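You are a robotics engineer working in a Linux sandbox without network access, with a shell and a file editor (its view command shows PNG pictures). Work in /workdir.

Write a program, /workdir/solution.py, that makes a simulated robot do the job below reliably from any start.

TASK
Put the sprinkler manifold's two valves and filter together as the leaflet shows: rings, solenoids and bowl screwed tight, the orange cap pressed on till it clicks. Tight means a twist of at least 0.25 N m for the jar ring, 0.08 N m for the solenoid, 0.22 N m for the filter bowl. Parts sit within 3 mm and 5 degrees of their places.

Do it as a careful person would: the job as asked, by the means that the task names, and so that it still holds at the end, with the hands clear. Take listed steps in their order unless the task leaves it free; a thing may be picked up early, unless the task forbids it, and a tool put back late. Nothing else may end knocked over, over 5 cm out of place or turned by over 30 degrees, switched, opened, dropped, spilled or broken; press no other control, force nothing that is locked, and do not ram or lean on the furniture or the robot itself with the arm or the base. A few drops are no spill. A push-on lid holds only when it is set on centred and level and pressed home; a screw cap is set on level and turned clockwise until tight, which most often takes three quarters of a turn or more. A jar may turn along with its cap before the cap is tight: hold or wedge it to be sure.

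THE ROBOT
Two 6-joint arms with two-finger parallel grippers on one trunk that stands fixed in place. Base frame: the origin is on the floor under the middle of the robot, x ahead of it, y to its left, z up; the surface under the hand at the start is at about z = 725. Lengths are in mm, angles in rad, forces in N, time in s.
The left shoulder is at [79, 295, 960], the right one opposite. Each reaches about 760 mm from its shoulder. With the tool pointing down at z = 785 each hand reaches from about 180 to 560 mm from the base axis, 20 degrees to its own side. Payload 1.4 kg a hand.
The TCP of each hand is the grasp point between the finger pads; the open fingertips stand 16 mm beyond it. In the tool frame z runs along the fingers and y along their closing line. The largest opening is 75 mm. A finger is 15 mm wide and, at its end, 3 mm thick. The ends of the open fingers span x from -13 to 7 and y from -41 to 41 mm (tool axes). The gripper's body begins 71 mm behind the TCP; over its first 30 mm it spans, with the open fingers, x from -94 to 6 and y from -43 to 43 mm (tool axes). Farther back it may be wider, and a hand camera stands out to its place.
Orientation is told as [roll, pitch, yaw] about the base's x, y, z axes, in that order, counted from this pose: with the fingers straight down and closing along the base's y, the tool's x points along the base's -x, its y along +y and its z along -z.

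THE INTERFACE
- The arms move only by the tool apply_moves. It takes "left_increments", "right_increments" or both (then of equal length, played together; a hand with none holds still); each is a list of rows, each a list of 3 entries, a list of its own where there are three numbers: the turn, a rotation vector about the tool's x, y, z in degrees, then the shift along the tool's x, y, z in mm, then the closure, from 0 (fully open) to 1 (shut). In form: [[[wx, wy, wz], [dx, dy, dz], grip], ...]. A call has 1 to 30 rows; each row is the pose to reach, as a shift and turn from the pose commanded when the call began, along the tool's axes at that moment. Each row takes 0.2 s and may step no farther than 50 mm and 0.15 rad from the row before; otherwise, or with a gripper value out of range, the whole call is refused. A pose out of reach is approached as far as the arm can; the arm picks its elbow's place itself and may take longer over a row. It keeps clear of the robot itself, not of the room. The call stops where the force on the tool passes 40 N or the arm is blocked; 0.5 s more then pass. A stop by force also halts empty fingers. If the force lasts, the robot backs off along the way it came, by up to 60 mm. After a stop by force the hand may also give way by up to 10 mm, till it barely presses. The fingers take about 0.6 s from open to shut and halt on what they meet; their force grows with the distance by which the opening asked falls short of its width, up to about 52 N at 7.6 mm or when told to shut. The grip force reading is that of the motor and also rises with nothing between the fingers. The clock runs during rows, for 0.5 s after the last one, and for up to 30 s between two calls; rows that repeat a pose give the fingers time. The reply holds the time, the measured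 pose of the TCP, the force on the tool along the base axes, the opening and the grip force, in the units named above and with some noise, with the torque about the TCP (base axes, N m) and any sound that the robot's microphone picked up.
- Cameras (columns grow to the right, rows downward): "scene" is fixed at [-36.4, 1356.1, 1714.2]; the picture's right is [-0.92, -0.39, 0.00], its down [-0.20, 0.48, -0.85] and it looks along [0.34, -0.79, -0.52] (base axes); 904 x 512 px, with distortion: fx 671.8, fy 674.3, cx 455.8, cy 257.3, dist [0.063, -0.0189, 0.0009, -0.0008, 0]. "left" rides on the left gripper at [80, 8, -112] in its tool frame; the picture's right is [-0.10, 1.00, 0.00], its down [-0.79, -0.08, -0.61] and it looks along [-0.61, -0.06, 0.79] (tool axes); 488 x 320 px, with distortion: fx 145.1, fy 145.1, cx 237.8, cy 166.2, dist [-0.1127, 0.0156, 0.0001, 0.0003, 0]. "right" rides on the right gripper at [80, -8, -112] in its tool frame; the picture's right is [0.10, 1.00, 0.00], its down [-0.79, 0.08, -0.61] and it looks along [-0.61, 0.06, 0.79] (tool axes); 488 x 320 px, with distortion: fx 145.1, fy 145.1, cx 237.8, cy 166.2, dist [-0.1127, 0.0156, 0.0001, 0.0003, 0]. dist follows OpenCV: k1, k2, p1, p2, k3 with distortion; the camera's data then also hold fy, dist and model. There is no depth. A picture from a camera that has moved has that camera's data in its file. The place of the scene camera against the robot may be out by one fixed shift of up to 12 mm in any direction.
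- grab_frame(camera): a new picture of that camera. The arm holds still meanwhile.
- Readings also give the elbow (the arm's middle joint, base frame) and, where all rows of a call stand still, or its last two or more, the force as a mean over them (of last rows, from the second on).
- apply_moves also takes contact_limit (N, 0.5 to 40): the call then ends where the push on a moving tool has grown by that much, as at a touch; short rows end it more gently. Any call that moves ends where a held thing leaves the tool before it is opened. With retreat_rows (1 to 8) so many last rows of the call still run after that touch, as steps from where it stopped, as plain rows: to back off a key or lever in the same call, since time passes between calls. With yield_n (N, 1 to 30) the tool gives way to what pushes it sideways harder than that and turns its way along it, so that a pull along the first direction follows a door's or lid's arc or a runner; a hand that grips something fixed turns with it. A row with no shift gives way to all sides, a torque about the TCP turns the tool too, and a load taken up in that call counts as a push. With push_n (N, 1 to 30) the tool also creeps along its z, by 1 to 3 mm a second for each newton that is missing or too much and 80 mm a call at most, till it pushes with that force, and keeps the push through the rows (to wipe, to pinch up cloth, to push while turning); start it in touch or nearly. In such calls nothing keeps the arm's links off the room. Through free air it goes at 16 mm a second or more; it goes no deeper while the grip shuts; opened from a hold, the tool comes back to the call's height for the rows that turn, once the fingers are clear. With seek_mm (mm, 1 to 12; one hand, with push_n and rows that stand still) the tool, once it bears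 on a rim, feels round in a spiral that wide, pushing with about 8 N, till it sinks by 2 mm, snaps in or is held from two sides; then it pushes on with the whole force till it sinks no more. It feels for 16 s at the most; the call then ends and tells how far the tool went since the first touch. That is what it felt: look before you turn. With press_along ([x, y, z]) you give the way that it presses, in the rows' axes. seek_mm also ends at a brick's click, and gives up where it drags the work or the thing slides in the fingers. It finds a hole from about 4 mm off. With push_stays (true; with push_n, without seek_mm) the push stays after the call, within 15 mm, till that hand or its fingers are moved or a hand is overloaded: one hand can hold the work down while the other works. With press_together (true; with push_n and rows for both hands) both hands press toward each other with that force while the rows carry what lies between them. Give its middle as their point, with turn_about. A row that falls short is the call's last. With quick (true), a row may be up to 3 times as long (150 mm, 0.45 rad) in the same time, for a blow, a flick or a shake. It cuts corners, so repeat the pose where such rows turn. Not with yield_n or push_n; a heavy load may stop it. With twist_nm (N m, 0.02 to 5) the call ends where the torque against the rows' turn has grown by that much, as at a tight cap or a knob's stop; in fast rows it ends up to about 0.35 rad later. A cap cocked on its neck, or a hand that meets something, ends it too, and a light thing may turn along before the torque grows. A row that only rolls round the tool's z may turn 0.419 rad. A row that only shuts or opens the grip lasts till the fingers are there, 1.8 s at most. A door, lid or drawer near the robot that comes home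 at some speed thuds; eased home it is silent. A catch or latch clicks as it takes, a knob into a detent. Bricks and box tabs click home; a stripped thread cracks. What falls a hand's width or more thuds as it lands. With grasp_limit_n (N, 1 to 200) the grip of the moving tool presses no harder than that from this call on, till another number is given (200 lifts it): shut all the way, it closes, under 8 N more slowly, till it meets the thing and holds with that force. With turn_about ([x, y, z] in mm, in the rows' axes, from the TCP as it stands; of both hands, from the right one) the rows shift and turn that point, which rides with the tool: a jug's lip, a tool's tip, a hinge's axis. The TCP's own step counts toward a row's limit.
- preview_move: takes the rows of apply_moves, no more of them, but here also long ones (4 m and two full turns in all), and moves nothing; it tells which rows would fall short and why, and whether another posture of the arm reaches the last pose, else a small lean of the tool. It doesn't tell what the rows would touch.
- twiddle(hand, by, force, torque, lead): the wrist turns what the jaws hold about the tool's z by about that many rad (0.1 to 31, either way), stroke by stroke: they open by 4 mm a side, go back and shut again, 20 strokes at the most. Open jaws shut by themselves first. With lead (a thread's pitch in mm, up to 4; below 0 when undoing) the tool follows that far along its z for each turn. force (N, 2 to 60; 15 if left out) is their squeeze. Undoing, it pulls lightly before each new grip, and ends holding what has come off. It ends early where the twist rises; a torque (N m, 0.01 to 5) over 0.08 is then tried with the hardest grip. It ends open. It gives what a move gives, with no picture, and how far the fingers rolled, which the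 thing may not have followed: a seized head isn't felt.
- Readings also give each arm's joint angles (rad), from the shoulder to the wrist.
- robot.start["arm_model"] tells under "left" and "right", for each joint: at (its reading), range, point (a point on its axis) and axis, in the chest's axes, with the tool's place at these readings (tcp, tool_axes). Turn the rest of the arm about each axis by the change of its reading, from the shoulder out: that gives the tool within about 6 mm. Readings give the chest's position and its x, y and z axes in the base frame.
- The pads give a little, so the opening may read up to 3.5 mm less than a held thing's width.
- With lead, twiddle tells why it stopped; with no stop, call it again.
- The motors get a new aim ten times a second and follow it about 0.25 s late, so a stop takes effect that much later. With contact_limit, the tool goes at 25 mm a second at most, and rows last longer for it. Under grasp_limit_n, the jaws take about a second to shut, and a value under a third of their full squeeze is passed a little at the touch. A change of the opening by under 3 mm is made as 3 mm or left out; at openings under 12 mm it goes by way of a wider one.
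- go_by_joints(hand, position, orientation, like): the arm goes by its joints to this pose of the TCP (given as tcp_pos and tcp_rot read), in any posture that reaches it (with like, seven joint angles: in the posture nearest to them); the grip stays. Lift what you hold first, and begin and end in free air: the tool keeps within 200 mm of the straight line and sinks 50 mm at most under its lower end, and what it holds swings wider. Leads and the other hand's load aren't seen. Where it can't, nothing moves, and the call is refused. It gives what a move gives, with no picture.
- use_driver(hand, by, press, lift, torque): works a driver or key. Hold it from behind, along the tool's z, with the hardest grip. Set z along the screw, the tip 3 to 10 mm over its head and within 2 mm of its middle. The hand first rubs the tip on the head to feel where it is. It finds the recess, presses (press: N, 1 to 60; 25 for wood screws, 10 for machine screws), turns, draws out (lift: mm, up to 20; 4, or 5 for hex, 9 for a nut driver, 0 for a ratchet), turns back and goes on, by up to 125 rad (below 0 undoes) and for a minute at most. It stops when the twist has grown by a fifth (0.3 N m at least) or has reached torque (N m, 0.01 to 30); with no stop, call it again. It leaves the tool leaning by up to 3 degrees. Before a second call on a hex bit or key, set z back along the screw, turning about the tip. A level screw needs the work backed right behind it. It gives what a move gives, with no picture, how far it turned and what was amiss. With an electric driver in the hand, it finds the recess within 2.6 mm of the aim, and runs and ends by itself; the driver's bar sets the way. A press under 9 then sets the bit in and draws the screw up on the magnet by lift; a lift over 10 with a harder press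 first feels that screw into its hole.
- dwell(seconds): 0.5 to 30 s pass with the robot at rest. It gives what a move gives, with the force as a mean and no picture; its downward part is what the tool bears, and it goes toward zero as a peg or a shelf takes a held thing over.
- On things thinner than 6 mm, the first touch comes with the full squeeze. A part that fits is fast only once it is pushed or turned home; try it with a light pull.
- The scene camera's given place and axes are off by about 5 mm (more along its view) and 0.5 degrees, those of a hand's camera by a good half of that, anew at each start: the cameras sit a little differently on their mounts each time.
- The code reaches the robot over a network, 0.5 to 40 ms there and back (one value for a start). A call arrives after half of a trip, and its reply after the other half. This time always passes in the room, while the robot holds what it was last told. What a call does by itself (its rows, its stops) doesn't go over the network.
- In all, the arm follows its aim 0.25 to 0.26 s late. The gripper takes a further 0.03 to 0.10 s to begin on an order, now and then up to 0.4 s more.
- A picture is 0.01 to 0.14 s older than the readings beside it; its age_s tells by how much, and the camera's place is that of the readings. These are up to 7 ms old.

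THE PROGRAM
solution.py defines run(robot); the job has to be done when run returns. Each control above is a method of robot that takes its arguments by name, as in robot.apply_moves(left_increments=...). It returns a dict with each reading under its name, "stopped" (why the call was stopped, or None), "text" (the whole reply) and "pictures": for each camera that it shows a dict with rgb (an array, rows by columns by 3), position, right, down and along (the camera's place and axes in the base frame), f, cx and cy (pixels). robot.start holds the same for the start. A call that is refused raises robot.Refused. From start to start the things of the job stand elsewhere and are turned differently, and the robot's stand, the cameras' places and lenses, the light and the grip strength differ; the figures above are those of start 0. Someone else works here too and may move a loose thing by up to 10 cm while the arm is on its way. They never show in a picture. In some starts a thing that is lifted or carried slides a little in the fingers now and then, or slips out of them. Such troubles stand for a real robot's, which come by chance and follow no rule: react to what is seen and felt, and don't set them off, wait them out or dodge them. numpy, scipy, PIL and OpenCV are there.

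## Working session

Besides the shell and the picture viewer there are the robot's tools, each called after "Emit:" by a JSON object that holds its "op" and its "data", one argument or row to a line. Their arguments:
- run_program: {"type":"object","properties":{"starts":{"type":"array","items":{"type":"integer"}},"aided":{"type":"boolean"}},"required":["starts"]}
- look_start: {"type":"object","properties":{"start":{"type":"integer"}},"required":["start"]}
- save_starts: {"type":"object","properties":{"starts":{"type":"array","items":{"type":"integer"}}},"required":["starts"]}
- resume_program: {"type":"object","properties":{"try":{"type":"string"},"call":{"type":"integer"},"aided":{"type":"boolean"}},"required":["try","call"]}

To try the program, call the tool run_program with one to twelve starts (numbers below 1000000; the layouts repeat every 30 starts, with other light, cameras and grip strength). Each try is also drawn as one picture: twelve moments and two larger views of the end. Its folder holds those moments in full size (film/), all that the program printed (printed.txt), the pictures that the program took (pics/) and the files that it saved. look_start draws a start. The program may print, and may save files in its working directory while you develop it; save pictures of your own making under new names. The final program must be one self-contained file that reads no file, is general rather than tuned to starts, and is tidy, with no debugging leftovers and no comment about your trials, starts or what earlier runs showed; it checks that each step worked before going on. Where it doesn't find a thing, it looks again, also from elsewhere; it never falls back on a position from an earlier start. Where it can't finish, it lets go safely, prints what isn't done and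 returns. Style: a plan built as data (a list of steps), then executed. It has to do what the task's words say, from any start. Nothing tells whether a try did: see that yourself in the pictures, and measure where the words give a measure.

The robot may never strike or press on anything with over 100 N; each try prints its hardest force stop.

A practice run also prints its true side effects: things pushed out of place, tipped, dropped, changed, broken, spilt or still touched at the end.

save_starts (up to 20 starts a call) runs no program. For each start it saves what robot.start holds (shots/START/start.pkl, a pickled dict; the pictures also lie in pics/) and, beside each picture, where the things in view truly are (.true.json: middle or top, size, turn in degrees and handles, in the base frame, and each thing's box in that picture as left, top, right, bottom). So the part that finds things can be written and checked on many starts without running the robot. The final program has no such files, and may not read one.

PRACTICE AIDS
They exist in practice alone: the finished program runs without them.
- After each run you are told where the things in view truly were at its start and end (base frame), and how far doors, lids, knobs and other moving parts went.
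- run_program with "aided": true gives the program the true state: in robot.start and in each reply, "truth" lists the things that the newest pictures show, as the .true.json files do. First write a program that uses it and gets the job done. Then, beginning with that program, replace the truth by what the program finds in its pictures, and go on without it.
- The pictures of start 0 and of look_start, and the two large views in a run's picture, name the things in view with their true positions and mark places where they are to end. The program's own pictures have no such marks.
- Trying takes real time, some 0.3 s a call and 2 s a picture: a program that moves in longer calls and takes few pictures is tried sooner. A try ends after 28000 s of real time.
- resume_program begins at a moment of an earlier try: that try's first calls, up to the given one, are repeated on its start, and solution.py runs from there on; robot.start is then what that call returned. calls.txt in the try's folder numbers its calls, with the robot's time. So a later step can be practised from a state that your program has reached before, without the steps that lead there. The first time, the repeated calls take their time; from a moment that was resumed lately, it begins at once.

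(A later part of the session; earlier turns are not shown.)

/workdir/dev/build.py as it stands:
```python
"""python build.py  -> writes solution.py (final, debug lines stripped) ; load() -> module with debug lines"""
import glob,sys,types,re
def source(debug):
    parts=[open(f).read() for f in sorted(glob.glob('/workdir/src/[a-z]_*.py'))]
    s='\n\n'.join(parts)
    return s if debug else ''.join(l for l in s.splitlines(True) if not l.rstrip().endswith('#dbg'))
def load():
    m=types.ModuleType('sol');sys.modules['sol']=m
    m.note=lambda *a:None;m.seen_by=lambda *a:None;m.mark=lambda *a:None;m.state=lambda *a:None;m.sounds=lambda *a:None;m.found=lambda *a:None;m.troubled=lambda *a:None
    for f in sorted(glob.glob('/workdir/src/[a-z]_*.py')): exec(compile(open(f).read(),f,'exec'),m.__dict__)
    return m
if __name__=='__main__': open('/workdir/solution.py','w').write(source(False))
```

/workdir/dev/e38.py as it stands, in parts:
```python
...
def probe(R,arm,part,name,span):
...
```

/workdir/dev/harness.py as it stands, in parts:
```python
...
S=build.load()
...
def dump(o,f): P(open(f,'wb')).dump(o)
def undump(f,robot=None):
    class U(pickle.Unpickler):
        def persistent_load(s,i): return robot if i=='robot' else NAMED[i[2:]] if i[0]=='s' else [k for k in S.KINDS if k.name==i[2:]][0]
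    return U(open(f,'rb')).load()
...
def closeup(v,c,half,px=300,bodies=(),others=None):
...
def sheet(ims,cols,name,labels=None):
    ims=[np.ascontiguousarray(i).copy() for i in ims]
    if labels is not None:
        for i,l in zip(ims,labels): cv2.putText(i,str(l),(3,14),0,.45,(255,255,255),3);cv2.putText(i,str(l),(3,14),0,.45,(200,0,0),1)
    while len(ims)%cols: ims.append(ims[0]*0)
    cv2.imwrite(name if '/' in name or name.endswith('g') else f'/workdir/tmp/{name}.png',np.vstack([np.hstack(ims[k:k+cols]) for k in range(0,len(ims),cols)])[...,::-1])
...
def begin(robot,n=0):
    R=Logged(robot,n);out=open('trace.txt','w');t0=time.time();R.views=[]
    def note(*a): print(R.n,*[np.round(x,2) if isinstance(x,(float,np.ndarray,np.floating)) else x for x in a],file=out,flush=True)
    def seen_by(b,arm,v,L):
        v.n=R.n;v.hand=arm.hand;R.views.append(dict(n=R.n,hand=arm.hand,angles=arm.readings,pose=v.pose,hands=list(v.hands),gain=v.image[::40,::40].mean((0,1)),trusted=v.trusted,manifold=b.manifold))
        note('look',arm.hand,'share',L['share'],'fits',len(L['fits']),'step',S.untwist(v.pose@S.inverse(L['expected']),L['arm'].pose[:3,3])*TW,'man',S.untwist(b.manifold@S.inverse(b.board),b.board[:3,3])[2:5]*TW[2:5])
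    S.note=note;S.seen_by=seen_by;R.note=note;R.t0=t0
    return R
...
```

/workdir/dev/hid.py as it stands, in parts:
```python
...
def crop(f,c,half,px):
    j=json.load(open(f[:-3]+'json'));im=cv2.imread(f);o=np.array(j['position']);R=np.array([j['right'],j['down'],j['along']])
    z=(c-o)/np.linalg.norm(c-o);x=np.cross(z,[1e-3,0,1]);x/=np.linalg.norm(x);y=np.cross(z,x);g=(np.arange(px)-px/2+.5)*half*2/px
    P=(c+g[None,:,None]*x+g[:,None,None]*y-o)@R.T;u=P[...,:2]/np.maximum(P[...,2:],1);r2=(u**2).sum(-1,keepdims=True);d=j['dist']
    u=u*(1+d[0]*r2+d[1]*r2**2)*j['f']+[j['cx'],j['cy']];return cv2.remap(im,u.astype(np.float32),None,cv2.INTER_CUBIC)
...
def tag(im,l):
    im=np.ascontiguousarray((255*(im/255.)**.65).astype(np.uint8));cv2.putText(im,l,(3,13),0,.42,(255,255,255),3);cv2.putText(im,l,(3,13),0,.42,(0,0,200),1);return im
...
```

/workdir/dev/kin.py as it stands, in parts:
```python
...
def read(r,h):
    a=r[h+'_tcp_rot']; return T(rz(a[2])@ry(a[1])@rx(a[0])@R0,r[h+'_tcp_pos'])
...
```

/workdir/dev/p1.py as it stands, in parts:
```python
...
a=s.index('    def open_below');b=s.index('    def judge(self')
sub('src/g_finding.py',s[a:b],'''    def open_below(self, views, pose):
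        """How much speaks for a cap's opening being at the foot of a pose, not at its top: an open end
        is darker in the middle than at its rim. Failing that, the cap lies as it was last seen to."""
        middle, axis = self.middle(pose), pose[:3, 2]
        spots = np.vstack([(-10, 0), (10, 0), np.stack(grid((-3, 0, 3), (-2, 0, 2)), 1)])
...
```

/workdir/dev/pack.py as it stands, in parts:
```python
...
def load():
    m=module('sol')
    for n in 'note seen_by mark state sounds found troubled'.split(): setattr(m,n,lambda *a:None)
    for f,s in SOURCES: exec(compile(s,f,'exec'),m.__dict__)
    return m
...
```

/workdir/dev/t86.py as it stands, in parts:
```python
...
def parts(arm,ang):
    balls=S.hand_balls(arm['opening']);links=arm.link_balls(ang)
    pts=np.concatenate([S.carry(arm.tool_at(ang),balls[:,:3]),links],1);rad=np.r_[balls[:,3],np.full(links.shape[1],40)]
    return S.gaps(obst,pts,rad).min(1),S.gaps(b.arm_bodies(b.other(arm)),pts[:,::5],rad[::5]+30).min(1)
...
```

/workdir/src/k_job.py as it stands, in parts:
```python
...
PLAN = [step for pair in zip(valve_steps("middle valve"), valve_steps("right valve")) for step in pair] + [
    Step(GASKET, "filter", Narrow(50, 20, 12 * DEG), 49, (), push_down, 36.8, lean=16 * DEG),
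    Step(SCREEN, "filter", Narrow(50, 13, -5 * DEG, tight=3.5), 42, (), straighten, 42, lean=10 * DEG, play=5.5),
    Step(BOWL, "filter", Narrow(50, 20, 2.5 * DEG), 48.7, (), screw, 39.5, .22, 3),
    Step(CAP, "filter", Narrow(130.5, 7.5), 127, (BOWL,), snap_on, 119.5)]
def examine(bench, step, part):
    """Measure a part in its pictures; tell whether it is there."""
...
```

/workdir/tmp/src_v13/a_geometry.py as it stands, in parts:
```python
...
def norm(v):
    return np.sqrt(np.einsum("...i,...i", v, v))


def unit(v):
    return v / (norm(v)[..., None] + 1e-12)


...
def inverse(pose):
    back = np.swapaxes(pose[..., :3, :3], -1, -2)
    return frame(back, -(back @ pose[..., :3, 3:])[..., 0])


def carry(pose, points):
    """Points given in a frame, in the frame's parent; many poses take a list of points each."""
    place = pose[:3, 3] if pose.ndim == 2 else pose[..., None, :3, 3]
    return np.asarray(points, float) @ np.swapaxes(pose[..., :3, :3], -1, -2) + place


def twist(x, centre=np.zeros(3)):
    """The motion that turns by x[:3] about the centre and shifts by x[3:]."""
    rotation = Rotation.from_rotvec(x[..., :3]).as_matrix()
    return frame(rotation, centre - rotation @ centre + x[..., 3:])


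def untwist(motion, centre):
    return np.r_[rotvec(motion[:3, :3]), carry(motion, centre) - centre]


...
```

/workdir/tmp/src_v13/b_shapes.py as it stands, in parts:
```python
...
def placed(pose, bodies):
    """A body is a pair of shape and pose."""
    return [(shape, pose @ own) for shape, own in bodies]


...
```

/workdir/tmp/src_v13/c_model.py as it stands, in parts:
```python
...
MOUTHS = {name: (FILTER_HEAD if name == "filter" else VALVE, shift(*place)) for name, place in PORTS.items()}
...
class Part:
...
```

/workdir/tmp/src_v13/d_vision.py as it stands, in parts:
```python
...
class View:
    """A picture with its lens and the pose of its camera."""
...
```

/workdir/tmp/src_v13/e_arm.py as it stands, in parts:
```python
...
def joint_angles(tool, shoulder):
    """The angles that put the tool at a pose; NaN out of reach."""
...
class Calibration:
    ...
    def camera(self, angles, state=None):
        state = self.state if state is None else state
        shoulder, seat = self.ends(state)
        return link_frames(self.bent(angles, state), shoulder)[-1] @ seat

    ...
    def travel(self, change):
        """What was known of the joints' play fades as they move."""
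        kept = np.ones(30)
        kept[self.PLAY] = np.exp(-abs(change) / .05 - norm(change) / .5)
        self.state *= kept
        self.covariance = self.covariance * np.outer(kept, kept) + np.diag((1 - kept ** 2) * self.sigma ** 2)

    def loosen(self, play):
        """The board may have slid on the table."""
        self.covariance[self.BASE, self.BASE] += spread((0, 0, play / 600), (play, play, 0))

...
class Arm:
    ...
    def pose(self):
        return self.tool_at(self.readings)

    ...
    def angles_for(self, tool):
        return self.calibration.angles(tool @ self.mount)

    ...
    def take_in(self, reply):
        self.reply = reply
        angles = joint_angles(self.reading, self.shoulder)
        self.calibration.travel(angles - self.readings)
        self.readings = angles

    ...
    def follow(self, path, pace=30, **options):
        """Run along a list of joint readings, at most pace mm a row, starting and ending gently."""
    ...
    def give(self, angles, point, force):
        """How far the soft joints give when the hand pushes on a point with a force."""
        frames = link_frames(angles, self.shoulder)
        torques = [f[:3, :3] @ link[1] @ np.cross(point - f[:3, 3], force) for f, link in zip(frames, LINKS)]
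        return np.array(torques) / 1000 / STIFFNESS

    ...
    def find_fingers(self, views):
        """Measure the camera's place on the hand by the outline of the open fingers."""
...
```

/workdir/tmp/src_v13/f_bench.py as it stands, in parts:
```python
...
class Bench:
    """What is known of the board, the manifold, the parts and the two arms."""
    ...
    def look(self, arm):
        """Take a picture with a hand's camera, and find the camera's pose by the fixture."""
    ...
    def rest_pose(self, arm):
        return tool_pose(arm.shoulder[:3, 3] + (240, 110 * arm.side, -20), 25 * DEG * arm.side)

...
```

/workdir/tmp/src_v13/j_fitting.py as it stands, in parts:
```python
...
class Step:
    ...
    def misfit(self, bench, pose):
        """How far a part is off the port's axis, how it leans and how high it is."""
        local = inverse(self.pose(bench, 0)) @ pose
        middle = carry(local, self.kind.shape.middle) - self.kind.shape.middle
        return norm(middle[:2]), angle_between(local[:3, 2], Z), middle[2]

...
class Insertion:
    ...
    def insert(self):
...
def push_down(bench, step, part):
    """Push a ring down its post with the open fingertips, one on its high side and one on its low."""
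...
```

View /workdir/tmp/b.jpg

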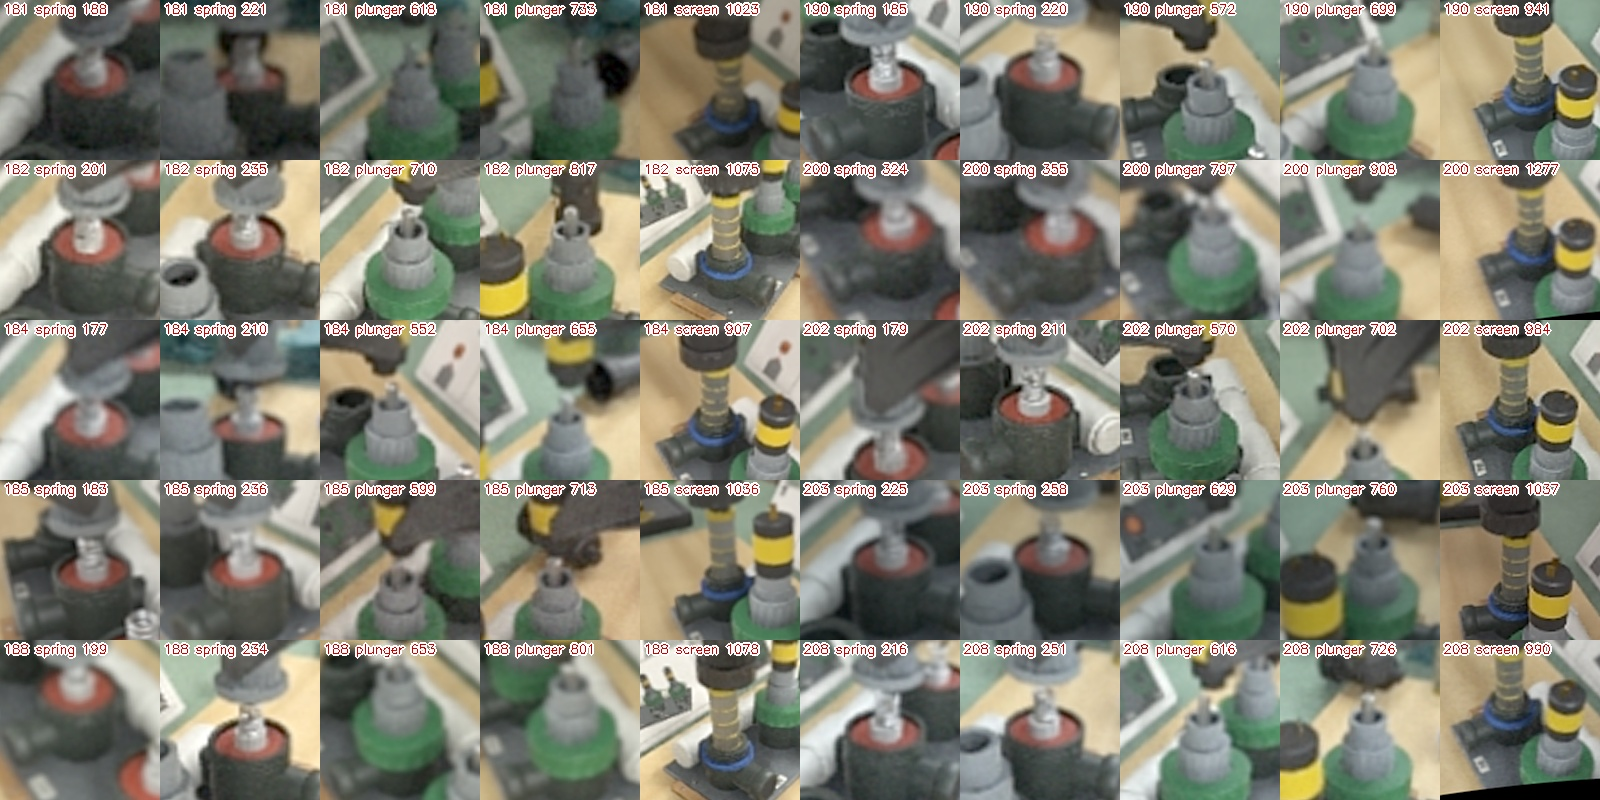

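```bash
cd /workdir/dev; sed -n '140,324p' ../src/e_arm.py; grep -n "GASKET" -A3 ../src/c_model.py | head -30; sed -n '876,900p;979,1002p' ../runs/041_start180/calls.txt | awk '{printf "%s:%s ",$1,$2}'
```

```text
        self.state *= kept
        self.covariance = self.covariance * np.outer(kept, kept) + np.diag((1 - kept ** 2) * self.sigma ** 2)

    def loosen(self, play):
        """The board may have slid on the table."""
        self.covariance[self.BASE, self.BASE] += spread((0, 0, play / 600), (play, play, 0))

    def slopes(self, angles):
        """How the camera twists about its own place with each error."""
        here, steps = self.camera(angles), self.sigma * 1e-3
        there = self.camera(angles, self.state + np.diag(steps))
        return np.c_[rotvec(there[:, :3, :3] @ here[:3, :3].T), there[:, :3, 3] - here[:3, 3]].T / steps

    def doubt(self, angles):
        slopes = self.slopes(angles)
        return slopes @ self.covariance @ slopes.T

    def learn(self, angles, camera, noise):
        before = self.state
        for _ in range(3):
            here, slopes = self.camera(angles), self.slopes(angles)
            gain = self.covariance @ slopes.T @ np.linalg.inv(slopes @ self.covariance @ slopes.T + noise)
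            miss = untwist(camera @ inverse(here), here[:3, 3]) + slopes @ (self.state - before)
            self.state = before + gain @ miss
        covariance = self.covariance - gain @ slopes @ self.covariance
        self.covariance = (covariance + covariance.T) / 2


class Arm:
    """One arm, moved in true poses of its tool."""

    def __init__(self, robot, hand):
        self.robot, self.hand, self.side = robot, hand, SIDES[hand]
        self.shoulder = shift(*np.add(robot.start["chest position"], (60, 300 * self.side, 0)))
        self.reply = robot.start
        self.command = self.reading
        self.readings = joint_angles(self.reading, self.shoulder)
        self.mount = inverse(self.reading) @ View(robot.start["pictures"][hand]).pose
        self.calibration = Calibration(self.shoulder, self.mount)
        self.closure, self.adrift = 0., True
        self.part = self.width = None   # what is held, and the opening with which
        self.hold = None                # the held part's pose in the tool's frame
        self.holds = []                 # the same as it was gripped and as it was last seen to have slid
        self.mishaps = []               # joint readings at which the present step has gone wrong

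    def __getitem__(self, name):
        return self.reply[f"{self.hand}_{name}"]

    @property
    def reading(self):
        return frame(Rotation.from_euler("xyz", self["tcp_rot"]).as_matrix() @ FINGERS_DOWN, self["tcp_pos"])

    @property
    def pose(self):
        return self.tool_at(self.readings)

    @property
    def aim(self):
        return self.tool_at(joint_angles(self.command, self.shoulder))

    def tool_at(self, angles):
        return self.calibration.camera(angles) @ inverse(self.mount)

    def angles_for(self, tool):
        return self.calibration.angles(tool @ self.mount)

    def dislike(self, angles):
        """A cost for coming back to where things have gone wrong."""
        return sum(2 * np.exp(-(norm(np.nan_to_num(angles) - mishap) / .4) ** 2) for mishap in self.mishaps)

    def bodies(self, tool):
        half = self["opening"] / 2
        return placed(tool, PALM + [(shape, shift(y=s * half)) for shape, s in zip(FINGER_SHAPES, (1, -1))])

    def link_balls(self, angles):
        """Centres of balls of about 40 mm radius along the arm, from the elbow to the wrist."""
        frames = link_frames(angles, self.shoulder)
        return np.concatenate([carry(frames[2], [(x, 0, 55) for x in range(0, 250, 49)]),
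                               carry(frames[3], [(20, 0, -40), (40, 0, -74)])], -2)

    def take_in(self, reply):
        self.reply = reply
        angles = joint_angles(self.reading, self.shoulder)
        self.calibration.travel(angles - self.readings)
        self.readings = angles

    def go_by_joints(self, command):
        """The only move that sets the commanded pose outright."""
        orientation = Rotation.from_matrix(command[:3, :3] @ FINGERS_DOWN).as_euler("xyz")
        self.take_in(self.robot.go_by_joints(hand=self.hand, position=command[:3, 3].tolist(),
                                             orientation=orientation.tolist()))
        self.command, self.adrift = command, False

    def play(self, commands, **options):
        """Run through poses as the robot reads them; tell whether the arm got to the end."""
        for first in range(0, len(commands), 30):
            steps = inverse(self.command) @ commands[first:first + 30]
            rows = [[(rotvec(s[:3, :3]) / DEG).tolist(), s[:3, 3].tolist(), self.closure] for s in steps]
            self.take_in(self.robot.apply_moves(**{self.hand + "_increments": rows}, **options))
            stopped = self.reply["stopped"] or ""
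            if "out of reach" in self.reply["text"] and not stopped:
                stopped, self.adrift = "out of reach", True
            stopped and "torque" not in stopped and note("stopped", self.hand, stopped[:90])  #dbg
            self.command = self.reading if stopped else commands[first + len(steps) - 1]
            if self.part and (self["opening"] < self.width / 3 or "left the tool" in stopped):
                part, self.part = self.part, None
                part.pose = self.pose @ self.hold
                raise Slipped(f"the {part.kind.name} slipped out of the fingers")
            if stopped:
                return False
        return True

    def check_reach(self, path):
        if np.isnan(path).any() or slack(path).min() < min(slack(self.readings), 0) - .03:
            raise Trouble("a move is out of reach")

    def follow(self, path, pace=30, **options):
        """Run along a list of joint readings, at most pace mm a row, starting and ending gently."""
        pace = np.repeat(np.broadcast_to(pace, len(path)), 12)
        self.check_reach(np.asarray(path))
        path = np.vstack([joint_angles(self.command, self.shoulder), path])
        share = np.linspace(0, len(path) - 1, len(pace) + 1)
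        path = np.stack([np.interp(share, np.arange(len(path)), a) for a in path.T], 1)
        poses = link_frames(path, self.shoulder)[-1]
        turns = norm(rotvec(poses[1:, :3, :3] @ np.swapaxes(poses[:-1, :3, :3], 1, 2)))
        rows = np.r_[0, np.cumsum(np.maximum(norm(np.diff(poses[:, :3, 3], axis=0)) / pace, turns / .11) + 1e-6)]
        speeds = np.ones(int(rows[-1]) + 2)
        speeds[[0, -1]] = .5
        marks = np.cumsum(speeds) / speeds.sum() * rows[-1]
        angles = np.stack([np.interp(marks, rows, a) for a in path.T], 1)
        return self.play(link_frames(angles, self.shoulder)[-1], **options)

    def through(self, tools, **options):
        """Run through true poses, one a row unless they are far apart."""
        angles = self.angles_for(np.asarray(tools))
        self.check_reach(angles)
        commands = [self.command]
        for command in link_frames(angles, self.shoulder)[-1]:
            step = untwist(command @ inverse(commands[-1]), commands[-1][:3, 3])
            commands.extend(between(commands[-1], command, int(max(norm(step[:3]) / .145, norm(step[3:]) / 40)) + 1))
        return self.play(np.array(commands[1:]), **options)

    def straight(self, tool, pace=10, **options):
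        start = self.aim
        count = int(norm(tool[:3, 3] - start[:3, 3]) / 10) + 2
        return self.follow(self.angles_for(between(start, tool, count)), pace, **options)

    def give(self, angles, point, force):
        """How far the soft joints give when the hand pushes on a point with a force."""
        frames = link_frames(angles, self.shoulder)
        torques = [f[:3, :3] @ link[1] @ np.cross(point - f[:3, 3], force) for f, link in zip(frames, LINKS)]
        return np.array(torques) / 1000 / STIFFNESS

    def set_opening(self, opening):
        self.closure = float(np.clip(1 - opening / FULL_OPENING, 0, 1))
        self.play(np.array([self.command]))

    def squeeze(self, force, down_to=0):
        self.closure = 1 - down_to / FULL_OPENING
        self.play(np.array([self.command] * 2), grasp_limit_n=force)

    def lag(self, point):
        """How far a point that rides with the hand is behind where it was sent."""
        return carry(self.aim @ inverse(self.pose), point) - point

    def find_fingers(self, views):
        """Measure the camera's place on the hand by the outline of the open fingers."""
        lines = [np.add(line, (0, FULL_OPENING / 2, 0)) for line in FINGER_OUTLINE] + [np.array(MOTOR_OUTLINE)]
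        share = np.linspace(.12, .88, 7)[:, None]
        sides = [(a * [1, s, 1], b * [1, s, 1])[::s] for line in lines for a, b in zip(line, line[1:]) for s in (1, -1)]
        points = np.vstack([a + share * (b - a) for a, b in sides])
        directions = np.repeat([unit(b - a) for a, b in sides], len(share), 0)
        colours = np.repeat([[(28, 28, 28)], [(110, 110, 100)]], len(points), 1).astype(float)
        motion = frame()
        for reach in (8, 5, 3):
            found = [Edges(v, carry(v.pose @ inverse(self.mount) @ motion, points),
                           directions @ (v.pose @ inverse(self.mount))[:3, :3].T,
                           np.full(len(points), 3.), reach, colours) for v in views]
            slopes = np.vstack([e.slopes(e.view.eye) @ np.kron(np.eye(2), e.view.pose[:3, :3]) for e in found])
            in_camera = inverse(self.mount) @ motion @ self.mount
            x = fit_edges(found, slopes, untwist(inverse(in_camera), np.zeros(3)),
                          spread(.3 * DEG, 2.5) / len(views), reach)[0]
            motion = self.mount @ twist(x) @ in_camera @ inverse(self.mount)
        note("fingers", self.hand, untwist(motion, np.zeros(3)) * ([57] * 3 + [1] * 3))  #dbg
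        self.mount = inverse(motion) @ self.mount
16:GASKET_STAND = (-8, -212, 8)
17-
18-
19-def board_bodies():
--
29:                     (stand, shift(*GASKET_STAND[:2]))]
30-
31-
32-VALVE = Lathe([(24.8, 5, HOUSING), (24.8, 50), (21.4, 50), (21.4, 43), (15.4, 43, HOLE), (15.4, 30),
--
103:GASKET = Kind("gasket", 1, Lathe([
104-    (20.5, 0, BLUE), (25.1, 0), (25.1, 3.8), (20.5, 3.8), (20.5, 0)]), (), 15, True, True)
105-SCREEN = Kind("filter screen", 1, Lathe([
106-    (9.9, 0, YELLOW), (12.65, 0), (12.65, 7), (12.3, 7, MESH), (12.3, 63, YELLOW), (12.65, 63),
--
114:KINDS = [RING, DIAPHRAGM, CAP, GASKET, BONNET, BOWL, SOLENOID, SCREEN, SPRING, PLUNGER]     # the plainest first
115-
116-
117-@dataclass(eq=False)
876:1438.3 877:1439.9 878:1440.0 879:1441.0 880:1442.9 881:1444.9 882:1446.2 883:1447.1 884:1448.1 885:1449.0 886:1449.9 887:1450.9 888:1451.8 889:1452.7 890:1453.8 891:1454.9 892:1456.1 893:1457.2 894:1458.3 895:1459.5 896:1461.6 897:1462.7 898:1464.3 899:1466.4 900:1466.5 979:1580.0 980:1581.7 981:1581.7 982:1582.7 983:1584.7 984:1586.6 985:1588.5 986:1589.9 987:1590.8 988:1591.7 989:1592.7 990:1593.6 991:1594.5 992:1595.5 993:1596.4 994:1597.3 995:1598.5 996:1599.6 997:1600.8 998:1602.5 999:1603.6 1000:1605.2 1001:1606.5 1002:1606.6 
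```

```bash
cd /workdir/dev; cat > t115.py <<'EOF'
from hid import *
def pics(s):
    D=f'/workdir/runs/041_start{s}';G=[int(l.split()[0]) for l in open(D+'/calls.txt') if 'grab_frame' in l]
    return dict(zip(G,[f for n,f in sorted((int(os.path.basename(f).split('_')[0]),f) for f in glob.glob(D+'/pics/*.png')) if n]))
F=pics(180);ims=[]
for n in (878,981,1041,1103,1171,1237):
    im=cv2.imread(F[n])[::-1,::-1];ims.append(tag(cv2.resize(im[90:200,150:330],(540,330),interpolation=cv2.INTER_CUBIC),f'180 {n}'))
rows=[np.hstack(ims[:3]),np.hstack(ims[3:])];ims=[]
for s,ns,c in ((188,(198,233),[(632,49),(632,-37)]),(200,(323,354),[(578,50),(579,-36)]),(181,(187,220),[(631,-101),(632,-187)])):
    F=pics(s)
    for n,xy in zip(ns,c): ims.append(tag(crop(F[n],np.array([*xy,805]),48,270),f'{s} {n}'))
cv2.imwrite('/workdir/tmp/a.jpg',np.vstack(rows+[np.hstack(ims)]))
EOF
python t115.py
```

```text
(no output)
```

View /workdir/tmp/a.jpg

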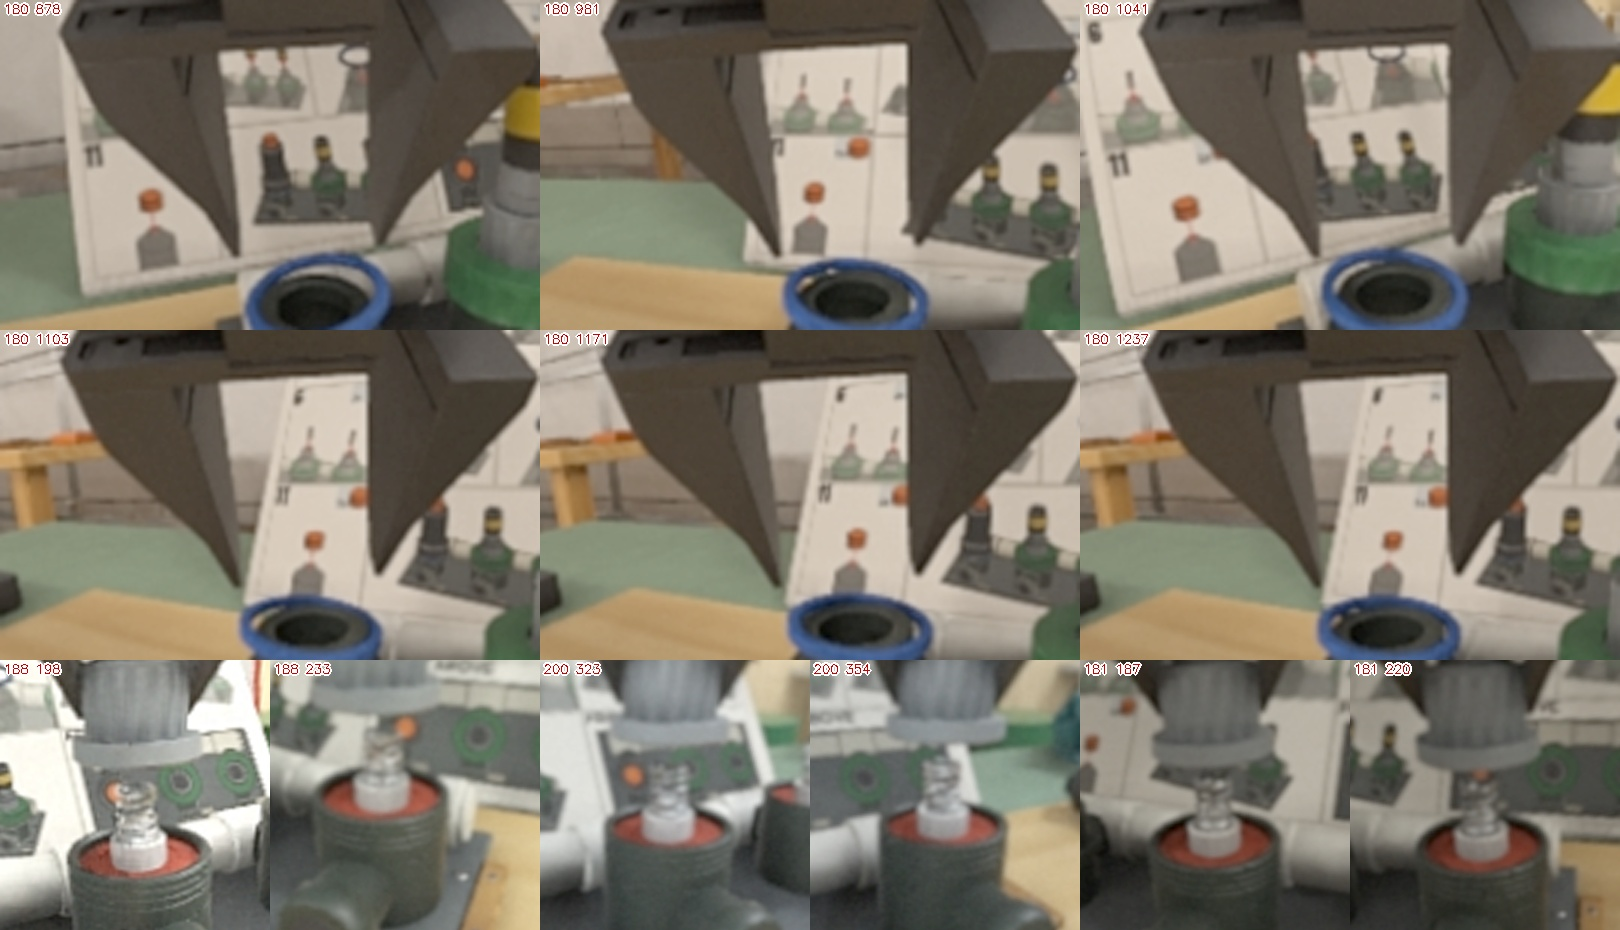

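Emit:
{"op": "save_starts", "data": {
  "starts": [180,194]
}}

```text
shots/180: start.pkl, pics/000_scene.true.json, pics/000_right.true.json, pics/000_left.true.json
shots/194: start.pkl, pics/000_scene.true.json, pics/000_right.true.json, pics/000_left.true.json
```

```bash
cd /workdir/dev; cat > t116.py <<'EOF'
from harness import *
import glob,sys
D='/workdir/runs/041_start180';G=[int(l.split()[0]) for l in open(D+'/calls.txt') if 'grab_frame' in l]
F=dict(zip(G,[f for n,f in sorted((int(os.path.basename(f).split('_')[0]),f) for f in glob.glob(D+'/pics/*.png')) if n]))
def pic(f): return dict(json.load(open(f[:-3]+'json')),rgb=cv2.imread(f)[...,::-1].copy())
class Fake:
    start=pickle.load(open('/workdir/shots/180/start.pkl','rb'))
    def grab_frame(s,camera): return {'pictures':{camera:s.p}}
R=Fake();b=S.Bench(R);b.surveyed=True;given=[a.mount for a in b.arms]
park=[a.angles_for(b.rest_pose(a)) for a in b.arms]
def at(n,opening=75):
    f=F[n];k=int('right' in f);arm=b.arms[k];R.p=pic(f);T=S.View(R.p).pose@S.inverse(given[k]);a=S.joint_angles(T,arm.shoulder)
    arm.reply=dict(arm.reply,**{arm.hand+'_opening':opening})
    b.arms[1-k].readings=park[1-k];arm.calibration.travel(a-arm.readings);arm.readings=a;v=b.look(arm);return v
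S.note=lambda *a: print(*a) if a[0]=='fingers' else None
V=[at(n) for n in G[:7]];b.arms[0].find_fingers(V[:4]);V+=[at(n) for n in G[7:14]];b.arms[1].find_fingers(V[7:11])
for st in S.PLAN[:12]: b.parts.append(S.Part(st.kind,st.pose(b,st.home or st.rest),st.port))
step=S.PLAN[12];arm=b.arms[0];ims=[]
def show(v,opening,extra,c):
    T=v.pose@S.inverse(arm.mount);im=closeup(v,c,42,520,extra);o=v.eye;z=S.unit(c-o);x=S.unit(np.cross(z,S.Z+1e-3));y=np.cross(z,x);d=S.norm(c-o)
    for s in (1,-1):
        for line in S.FINGER_OUTLINE+[[(6.5,0,16),(-6,0,16)]]:
            L=np.add(line,(0,opening/2,0))*[1,s,1];Pn=S.carry(T,np.vstack([np.linspace(a,e,9) for a,e in zip(L,L[1:])]))
            q=Pn-o;u=np.c_[q@x,q@y]/(q@z)[:,None]*d*260/42+259.5
            for a in u: cv2.circle(im,tuple(np.round(a*16).astype(int)),16,(255,255,0),-1,cv2.LINE_AA,4)
    return im
b.loosen(3)
for n in (838,840,844,849): at(n)
for n0,n in ((876,878),(979,981),(1039,1041),(1101,1103),(1169,1171)):
    b.loosen(.4);at(n0,44.5);v=at(n,44.5);T=S.inverse(step.pose(b,50))@v.pose@S.inverse(arm.mount)
    print(n,v.trusted,'tips',S.carry(T,[(6.5,22.25,16),(6.5,-22.25,16)]).round(1).tolist(),'z',T[:3,2])
    ims.append(show(v,44.5,S.placed(b.manifold,[S.MOUTHS['filter']]),step.pose(b,55)[:3,3]))
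v=V[1];ims.append(show(v,75,[],S.carry(v.pose@S.inverse(arm.mount),(0,0,0))))
sheet(ims,3,'/workdir/tmp/a.jpg')
EOF
timeout 200 python t116.py
```

```text
fingers left [-0.25  0.02  0.06  3.21 -2.76 -0.44]
fingers right [ 0.42  0.27  0.06  3.83 -0.62 -2.06]
878 True tips [[4.1, 23.1, 20.3], [-3.4, -20.8, 20.5]] z [ 0.5  -0.09 -0.86]
981 True tips [[-7.0, 20.9, 15.8], [8.3, -20.9, 15.7]] z [ 0.54  0.2  -0.82]
1041 True tips [[7.3, 21.8, 15.2], [-7.8, -20.0, 15.0]] z [ 0.48 -0.17 -0.86]
1103 True tips [[-13.9, 17.5, 16.9], [8.3, -21.1, 17.1]] z [ 0.56  0.32 -0.76]
1171 True tips [[-12.6, 19.6, 15.2], [9.7, -18.9, 15.3]] z [ 0.56  0.32 -0.76]
```

View /workdir/tmp/a.jpg

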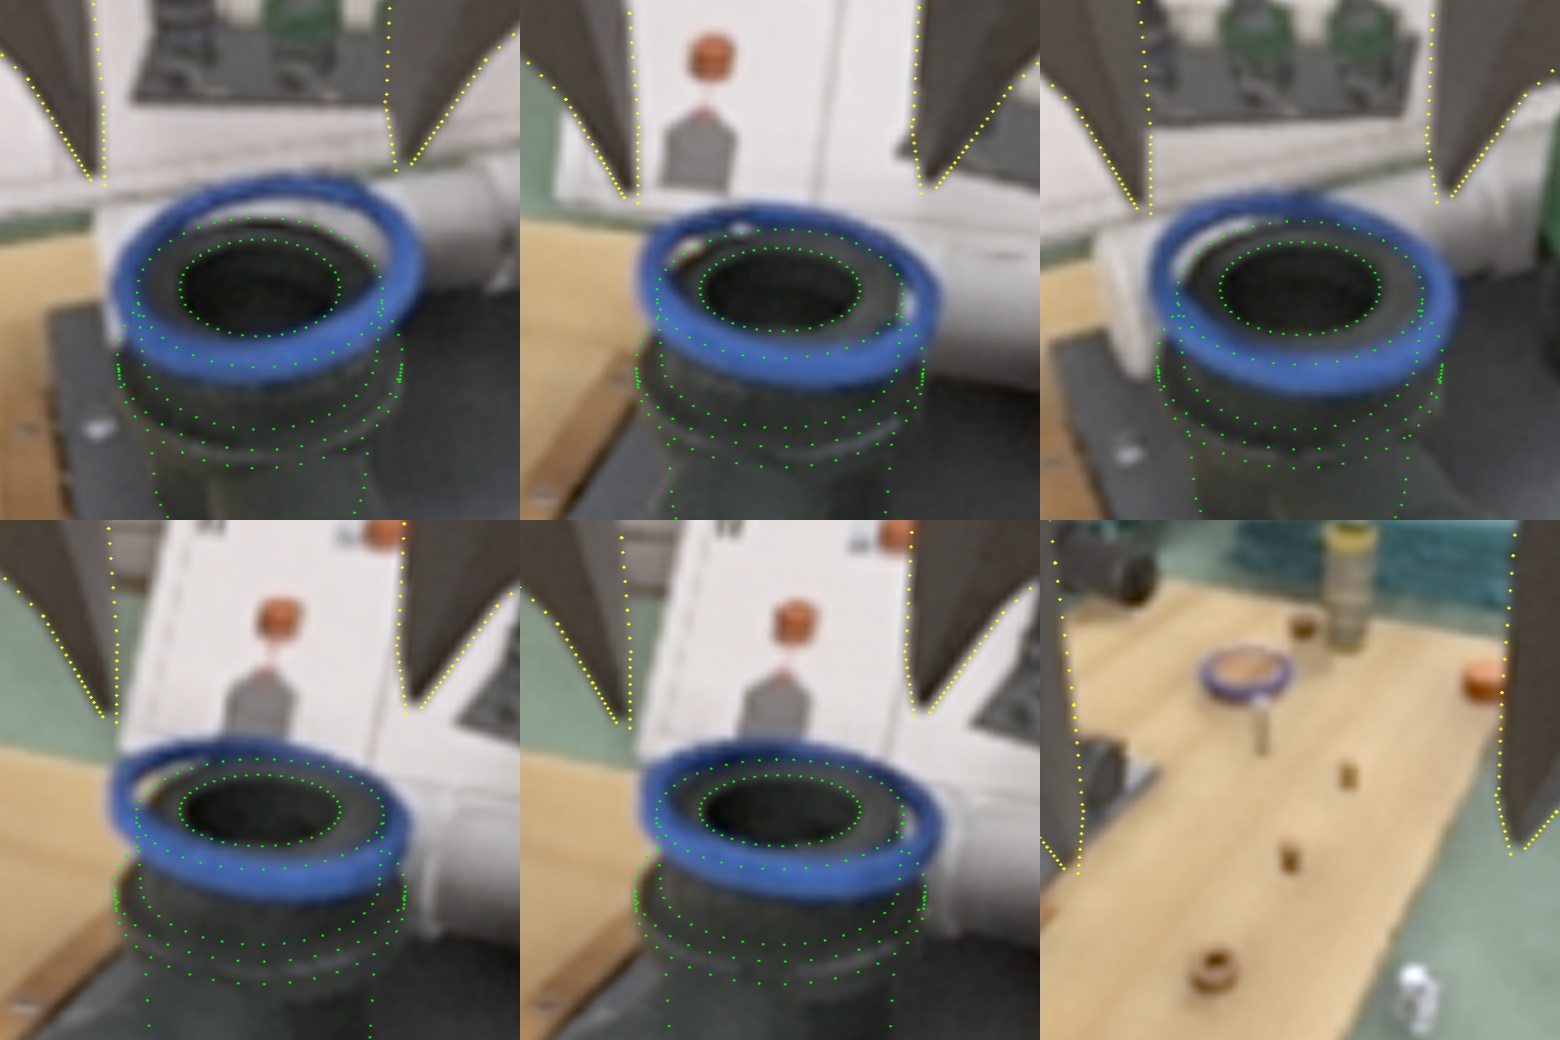

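```bash
cd /workdir/dev; python - <<'EOF'
s=open('t116.py').read();s=s[:s.index('def show')]
s+='''b.loosen(3)
for n in (838,840,844,849,876,900,902,914,916,928,930,942,944,956,957,962,963,968,969,974,975): at(n,44.5 if n==876 else 25 if n>950 else 60)
b.parts+=[S.Part(S.GASKET,step.pose(b,49),handled=True,seated=True)]
b.robot=None
for a in b.arms: a.robot=a.reply=None
dump(b,'../tmp/b975.pkl')
'''
open('t117.py','w').write(s)
EOF
python t117.py
cat > probe.py <<'EOF'
from harness import *
def go(robot):
    R=begin(robot);b=undump('/workdir/tmp/b975.pkl');b.robot=R
    S.note=lambda *a: print(R.n,*[np.round(x,1) if isinstance(x,(float,np.ndarray,np.floating)) else x for x in a]) if a[0] in('press','miss','stopped') else None
    S.seen_by=lambda *a:None
    for a in b.arms:
        a.robot=R;a.take_in(robot.start);a.command=a.reading;a.adrift=True;a.closure=1-a['opening']/75
    step=S.PLAN[12];part=b.parts[-1];ims=[]
    part.views=[b.look(a) for a in b.arms];print(S.examine(b,step,part),np.array(step.misfit(b,part.pose))*[1,57,1],part.axis)
    def snap(arm,label):
        v=S.View(R.grab_frame(camera=arm.hand)['pictures'][arm.hand]);v.pose=arm.calibration.camera(arm.readings)
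        ims.append((closeup(v,step.pose(b,48)[:3,3],40,260),label))
    ns=dict(S.__dict__,b=b,bench=b,step=step,part=part,snap=snap,R=R)
    try: exec(open('/workdir/dev/variant.py').read(),ns)
    except Exception: traceback.print_exc(file=sys.stdout)
    snap(b.arms[0],'end');print([(t['centre'],t['tilt']) for t in R.truth or [] if t['name']=='gasket'])
    sheet([i for i,l in ims],6,'/workdir/tmp/a.jpg',[l for i,l in ims])
EOF
cat > variant.py <<'EOF'
import sys
S=sys.modules['sol']
def press(arm, point, forces, travel=np.inf):
    aim, start, bias = arm.aim, arm.pose, np.zeros(6)
    print('opening',arm['opening'],'start',(inverse(step.pose(b,50))@start@np.r_[6.5,0,16,1]).round(1));snap(arm,'0')
    for force in forces:
        angles = arm.angles_for(twist(bias, point) @ aim)
        arm.follow([angles + arm.give(angles, point, -force * Z)], 3)
        drift = untwist(arm.pose @ inverse(start), point)
        print(force,drift[3:].round(1),(drift[:3]*57).round(1),arm['opening'])
        if force in(2,4,7,11,14,17,20,24,28): snap(arm,str(force))
        if -drift[5] > travel or arm.reply["stopped"]:
            break
        bias = bias - drift * [.5, .5, .5, .75, .75, 0]
    arm.follow([arm.angles_for(aim)], 6)
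S.press=press
S.push_down(b,step,part)
EOF
cat > ../solution.py <<'EOF'
import sys
sys.path.insert(0,'/workdir/dev')
def run(robot):
    import probe
    probe.go(robot)
EOF
head -12 ../runs/040_start167/solution.py; head -14 job.py
```

```text
fingers left [-0.25  0.02  0.06  3.21 -2.76 -0.44]
fingers right [ 0.42  0.27  0.06  3.83 -0.62 -2.06]
import sys; sys.path.insert(0,'/workdir/dev')
import e40
def run(robot): e40.run(robot)
from harness import *
import re
def sounds(arm): return [l for l in arm.reply['text'].splitlines() if not l.startswith(('left','right','chest','time_s','taken'))]
def hooks(R):
    R.step=0;R.g=R.__dict__.get('g');os.makedirs('cases',exist_ok=True)
    def truth(b,part):
        if R.g is None:
            for l in R.log:
                for t in l.get('truth') or []:
                    if t['name']=='gasket' and 'centre' in t and R.g is None: R.g=t['centre']
        if R.g is None or not R.truth: return None
        W=b.board@S.inverse(S.shift(R.g[0]+8,R.g[1]+212,737))
        T=[dict(t,at=S.carry(W,t['centre']),W=W) for t in R.truth if KIND.get(t['name']) is part.kind and 'centre' in t]
        return min(T,key=lambda t:S.norm(t['at']-part.middle)) if T else None
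```

Emit:
{"op": "resume_program", "data": {
  "try": "041_start180",
  "call": 975,
  "aided": true
}}

```text
start 180: the program ran to its end; ended at 1607 s after 36 calls; force stops 0; side effects: none; picture: runs/043_start180/film.png
truly, at the start (base frame, mm): diaphragm middle [408.0, 271.0, 738.0], turned -171.0 degrees; spring middle [407.0, 39.0, 734.0], turned 52.0 degrees; bonnet middle [580.0, 330.0, 760.0], turned -90.0 degrees; plunger middle [406.0, 100.0, 740.0], turned -96.0 degrees; diaphragm middle [473.0, 296.0, 750.0], turned -147.0 degrees; spring middle [432.0, 1.0, 734.0], turned 141.0 degrees; bonnet middle [580.0, 254.0, 760.0], turned -90.0 degrees; plunger middle [545.0, -107.0, 752.0], turned -151.0 degrees; gasket middle [582.0, -162.0, 747.0], turned -90.0 degrees; filter screen middle [552.0, -231.0, 772.0], turned 149.0 degrees; jar ring middle [701.0, 350.0, 746.0], turned 174.0 degrees; solenoid middle [413.0, 179.0, 738.0], turned -179.0 degrees; jar ring middle [678.0, 246.0, 746.0], turned -90.0 degrees; solenoid middle [390.0, -174.0, 738.0], turned -83.0 degrees; filter bowl middle [721.0, -232.0, 756.0], turned -18.0 degrees; flush cap middle [464.0, -208.0, 744.0], turned 41.0 degrees
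truly, at the end (base frame, mm): bonnet middle [628.0, -37.0, 807.0], turned -129.0 degrees; bonnet middle [630.0, 49.0, 807.0], turned -109.0 degrees; gasket middle [637.0, 124.0, 782.0], turned 43.0 degrees; filter screen middle [551.0, -232.0, 772.0], turned 149.0 degrees; jar ring middle [628.0, -37.0, 786.0], turned 131.0 degrees; solenoid middle [628.0, -37.0, 848.0], turned -176.0 degrees; jar ring middle [630.0, 49.0, 786.0], turned -121.0 degrees; solenoid middle [630.0, 49.0, 848.0], turned -115.0 degrees; filter bowl middle [721.0, -229.0, 756.0], turned 71.0 degrees; flush cap middle [463.0, -209.0, 744.0], turned 41.0 degrees; sprinkler manifold middle [635.0, 49.0, 762.0], turned -91.0 degrees; manifold board middle [590.0, 49.0, 738.0], turned -90.0 degrees; manifold leaflet middle [853.0, 36.0, 858.0], turned -91.0 degrees; folded teal t-shirt middle [576.0, -427.0, 777.0], turned -90.0 degrees; folded teal t-shirt middle [581.0, -432.0, 756.0], turned -89.0 degrees; folded teal t-shirt middle [583.0, -428.0, 735.0], turned -91.0 degrees
True [ 1.75  6.14 48.74] [ 0.03 -0.1   0.99]
9 miss [ 0.   0.1 -0.2 -0.2 -0.3 -1.3]
11 miss [ 0.1  0.1 -0.1 -0.4 -0.7 -2.8]
12 miss [ 0.1 -0.1 -0.   0.6  0.8  2. ]
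13 miss [ 0.  -0.4 -0.   2.5 -0.2  2.7]
14 miss [ 0.1  0.1 -0.  -0.2  0.3 -0.7]
opening 43.9 start [0.1 0.3 3.6 1. ]
1 [-0.3 -0.3 -2.4] [ 0.2  0.1 -0.2] 43.9
2 [-0.7 -0.3 -3.4] [ 0.1  0.1 -0.3] 43.9
3 [-0.8  0.3 -3.5] [ 0.1  0.6 -0.2] 43.9
4 [-2.2  0.5 -6.7] [ 0.1  0.8 -0.2] 43.9
5.5 [-2.4  0.8 -7.4] [ 0.2  0.8 -0.1] 43.9
7 [-1.7 -0.  -9.1] [ 0.1  0.8 -0.2] 43.9
9 [ -2.9   0.4 -13.4] [ 0.1  0.9 -0.2] 43.9
11 [ -2.7   0.2 -16.9] [ 0.1  0.9 -0.2] 43.9
14 [ -2.9   1.6 -18.1] [ 0.1  1.2 -0.2] 43.9
17 [ -3.1   0.8 -19.2] [ 0.1  1.2 -0.2] 43.9
[([637.0, 124.0, 782.0], 49)]
```

```bash
cd /workdir; cp tmp/clean_v13.py solution.py; cmp solution.py runs/041_start181/solution.py && echo "identical to the tested build"
```

```text
identical to the tested build
```

View /workdir/tmp/a.jpg

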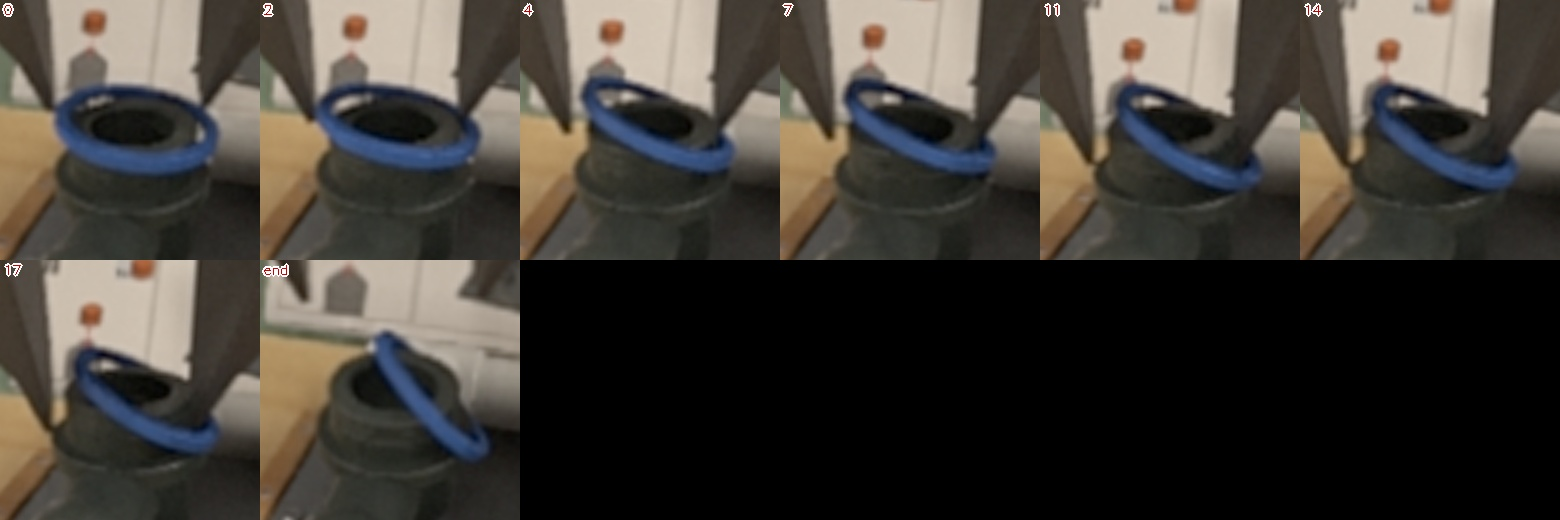

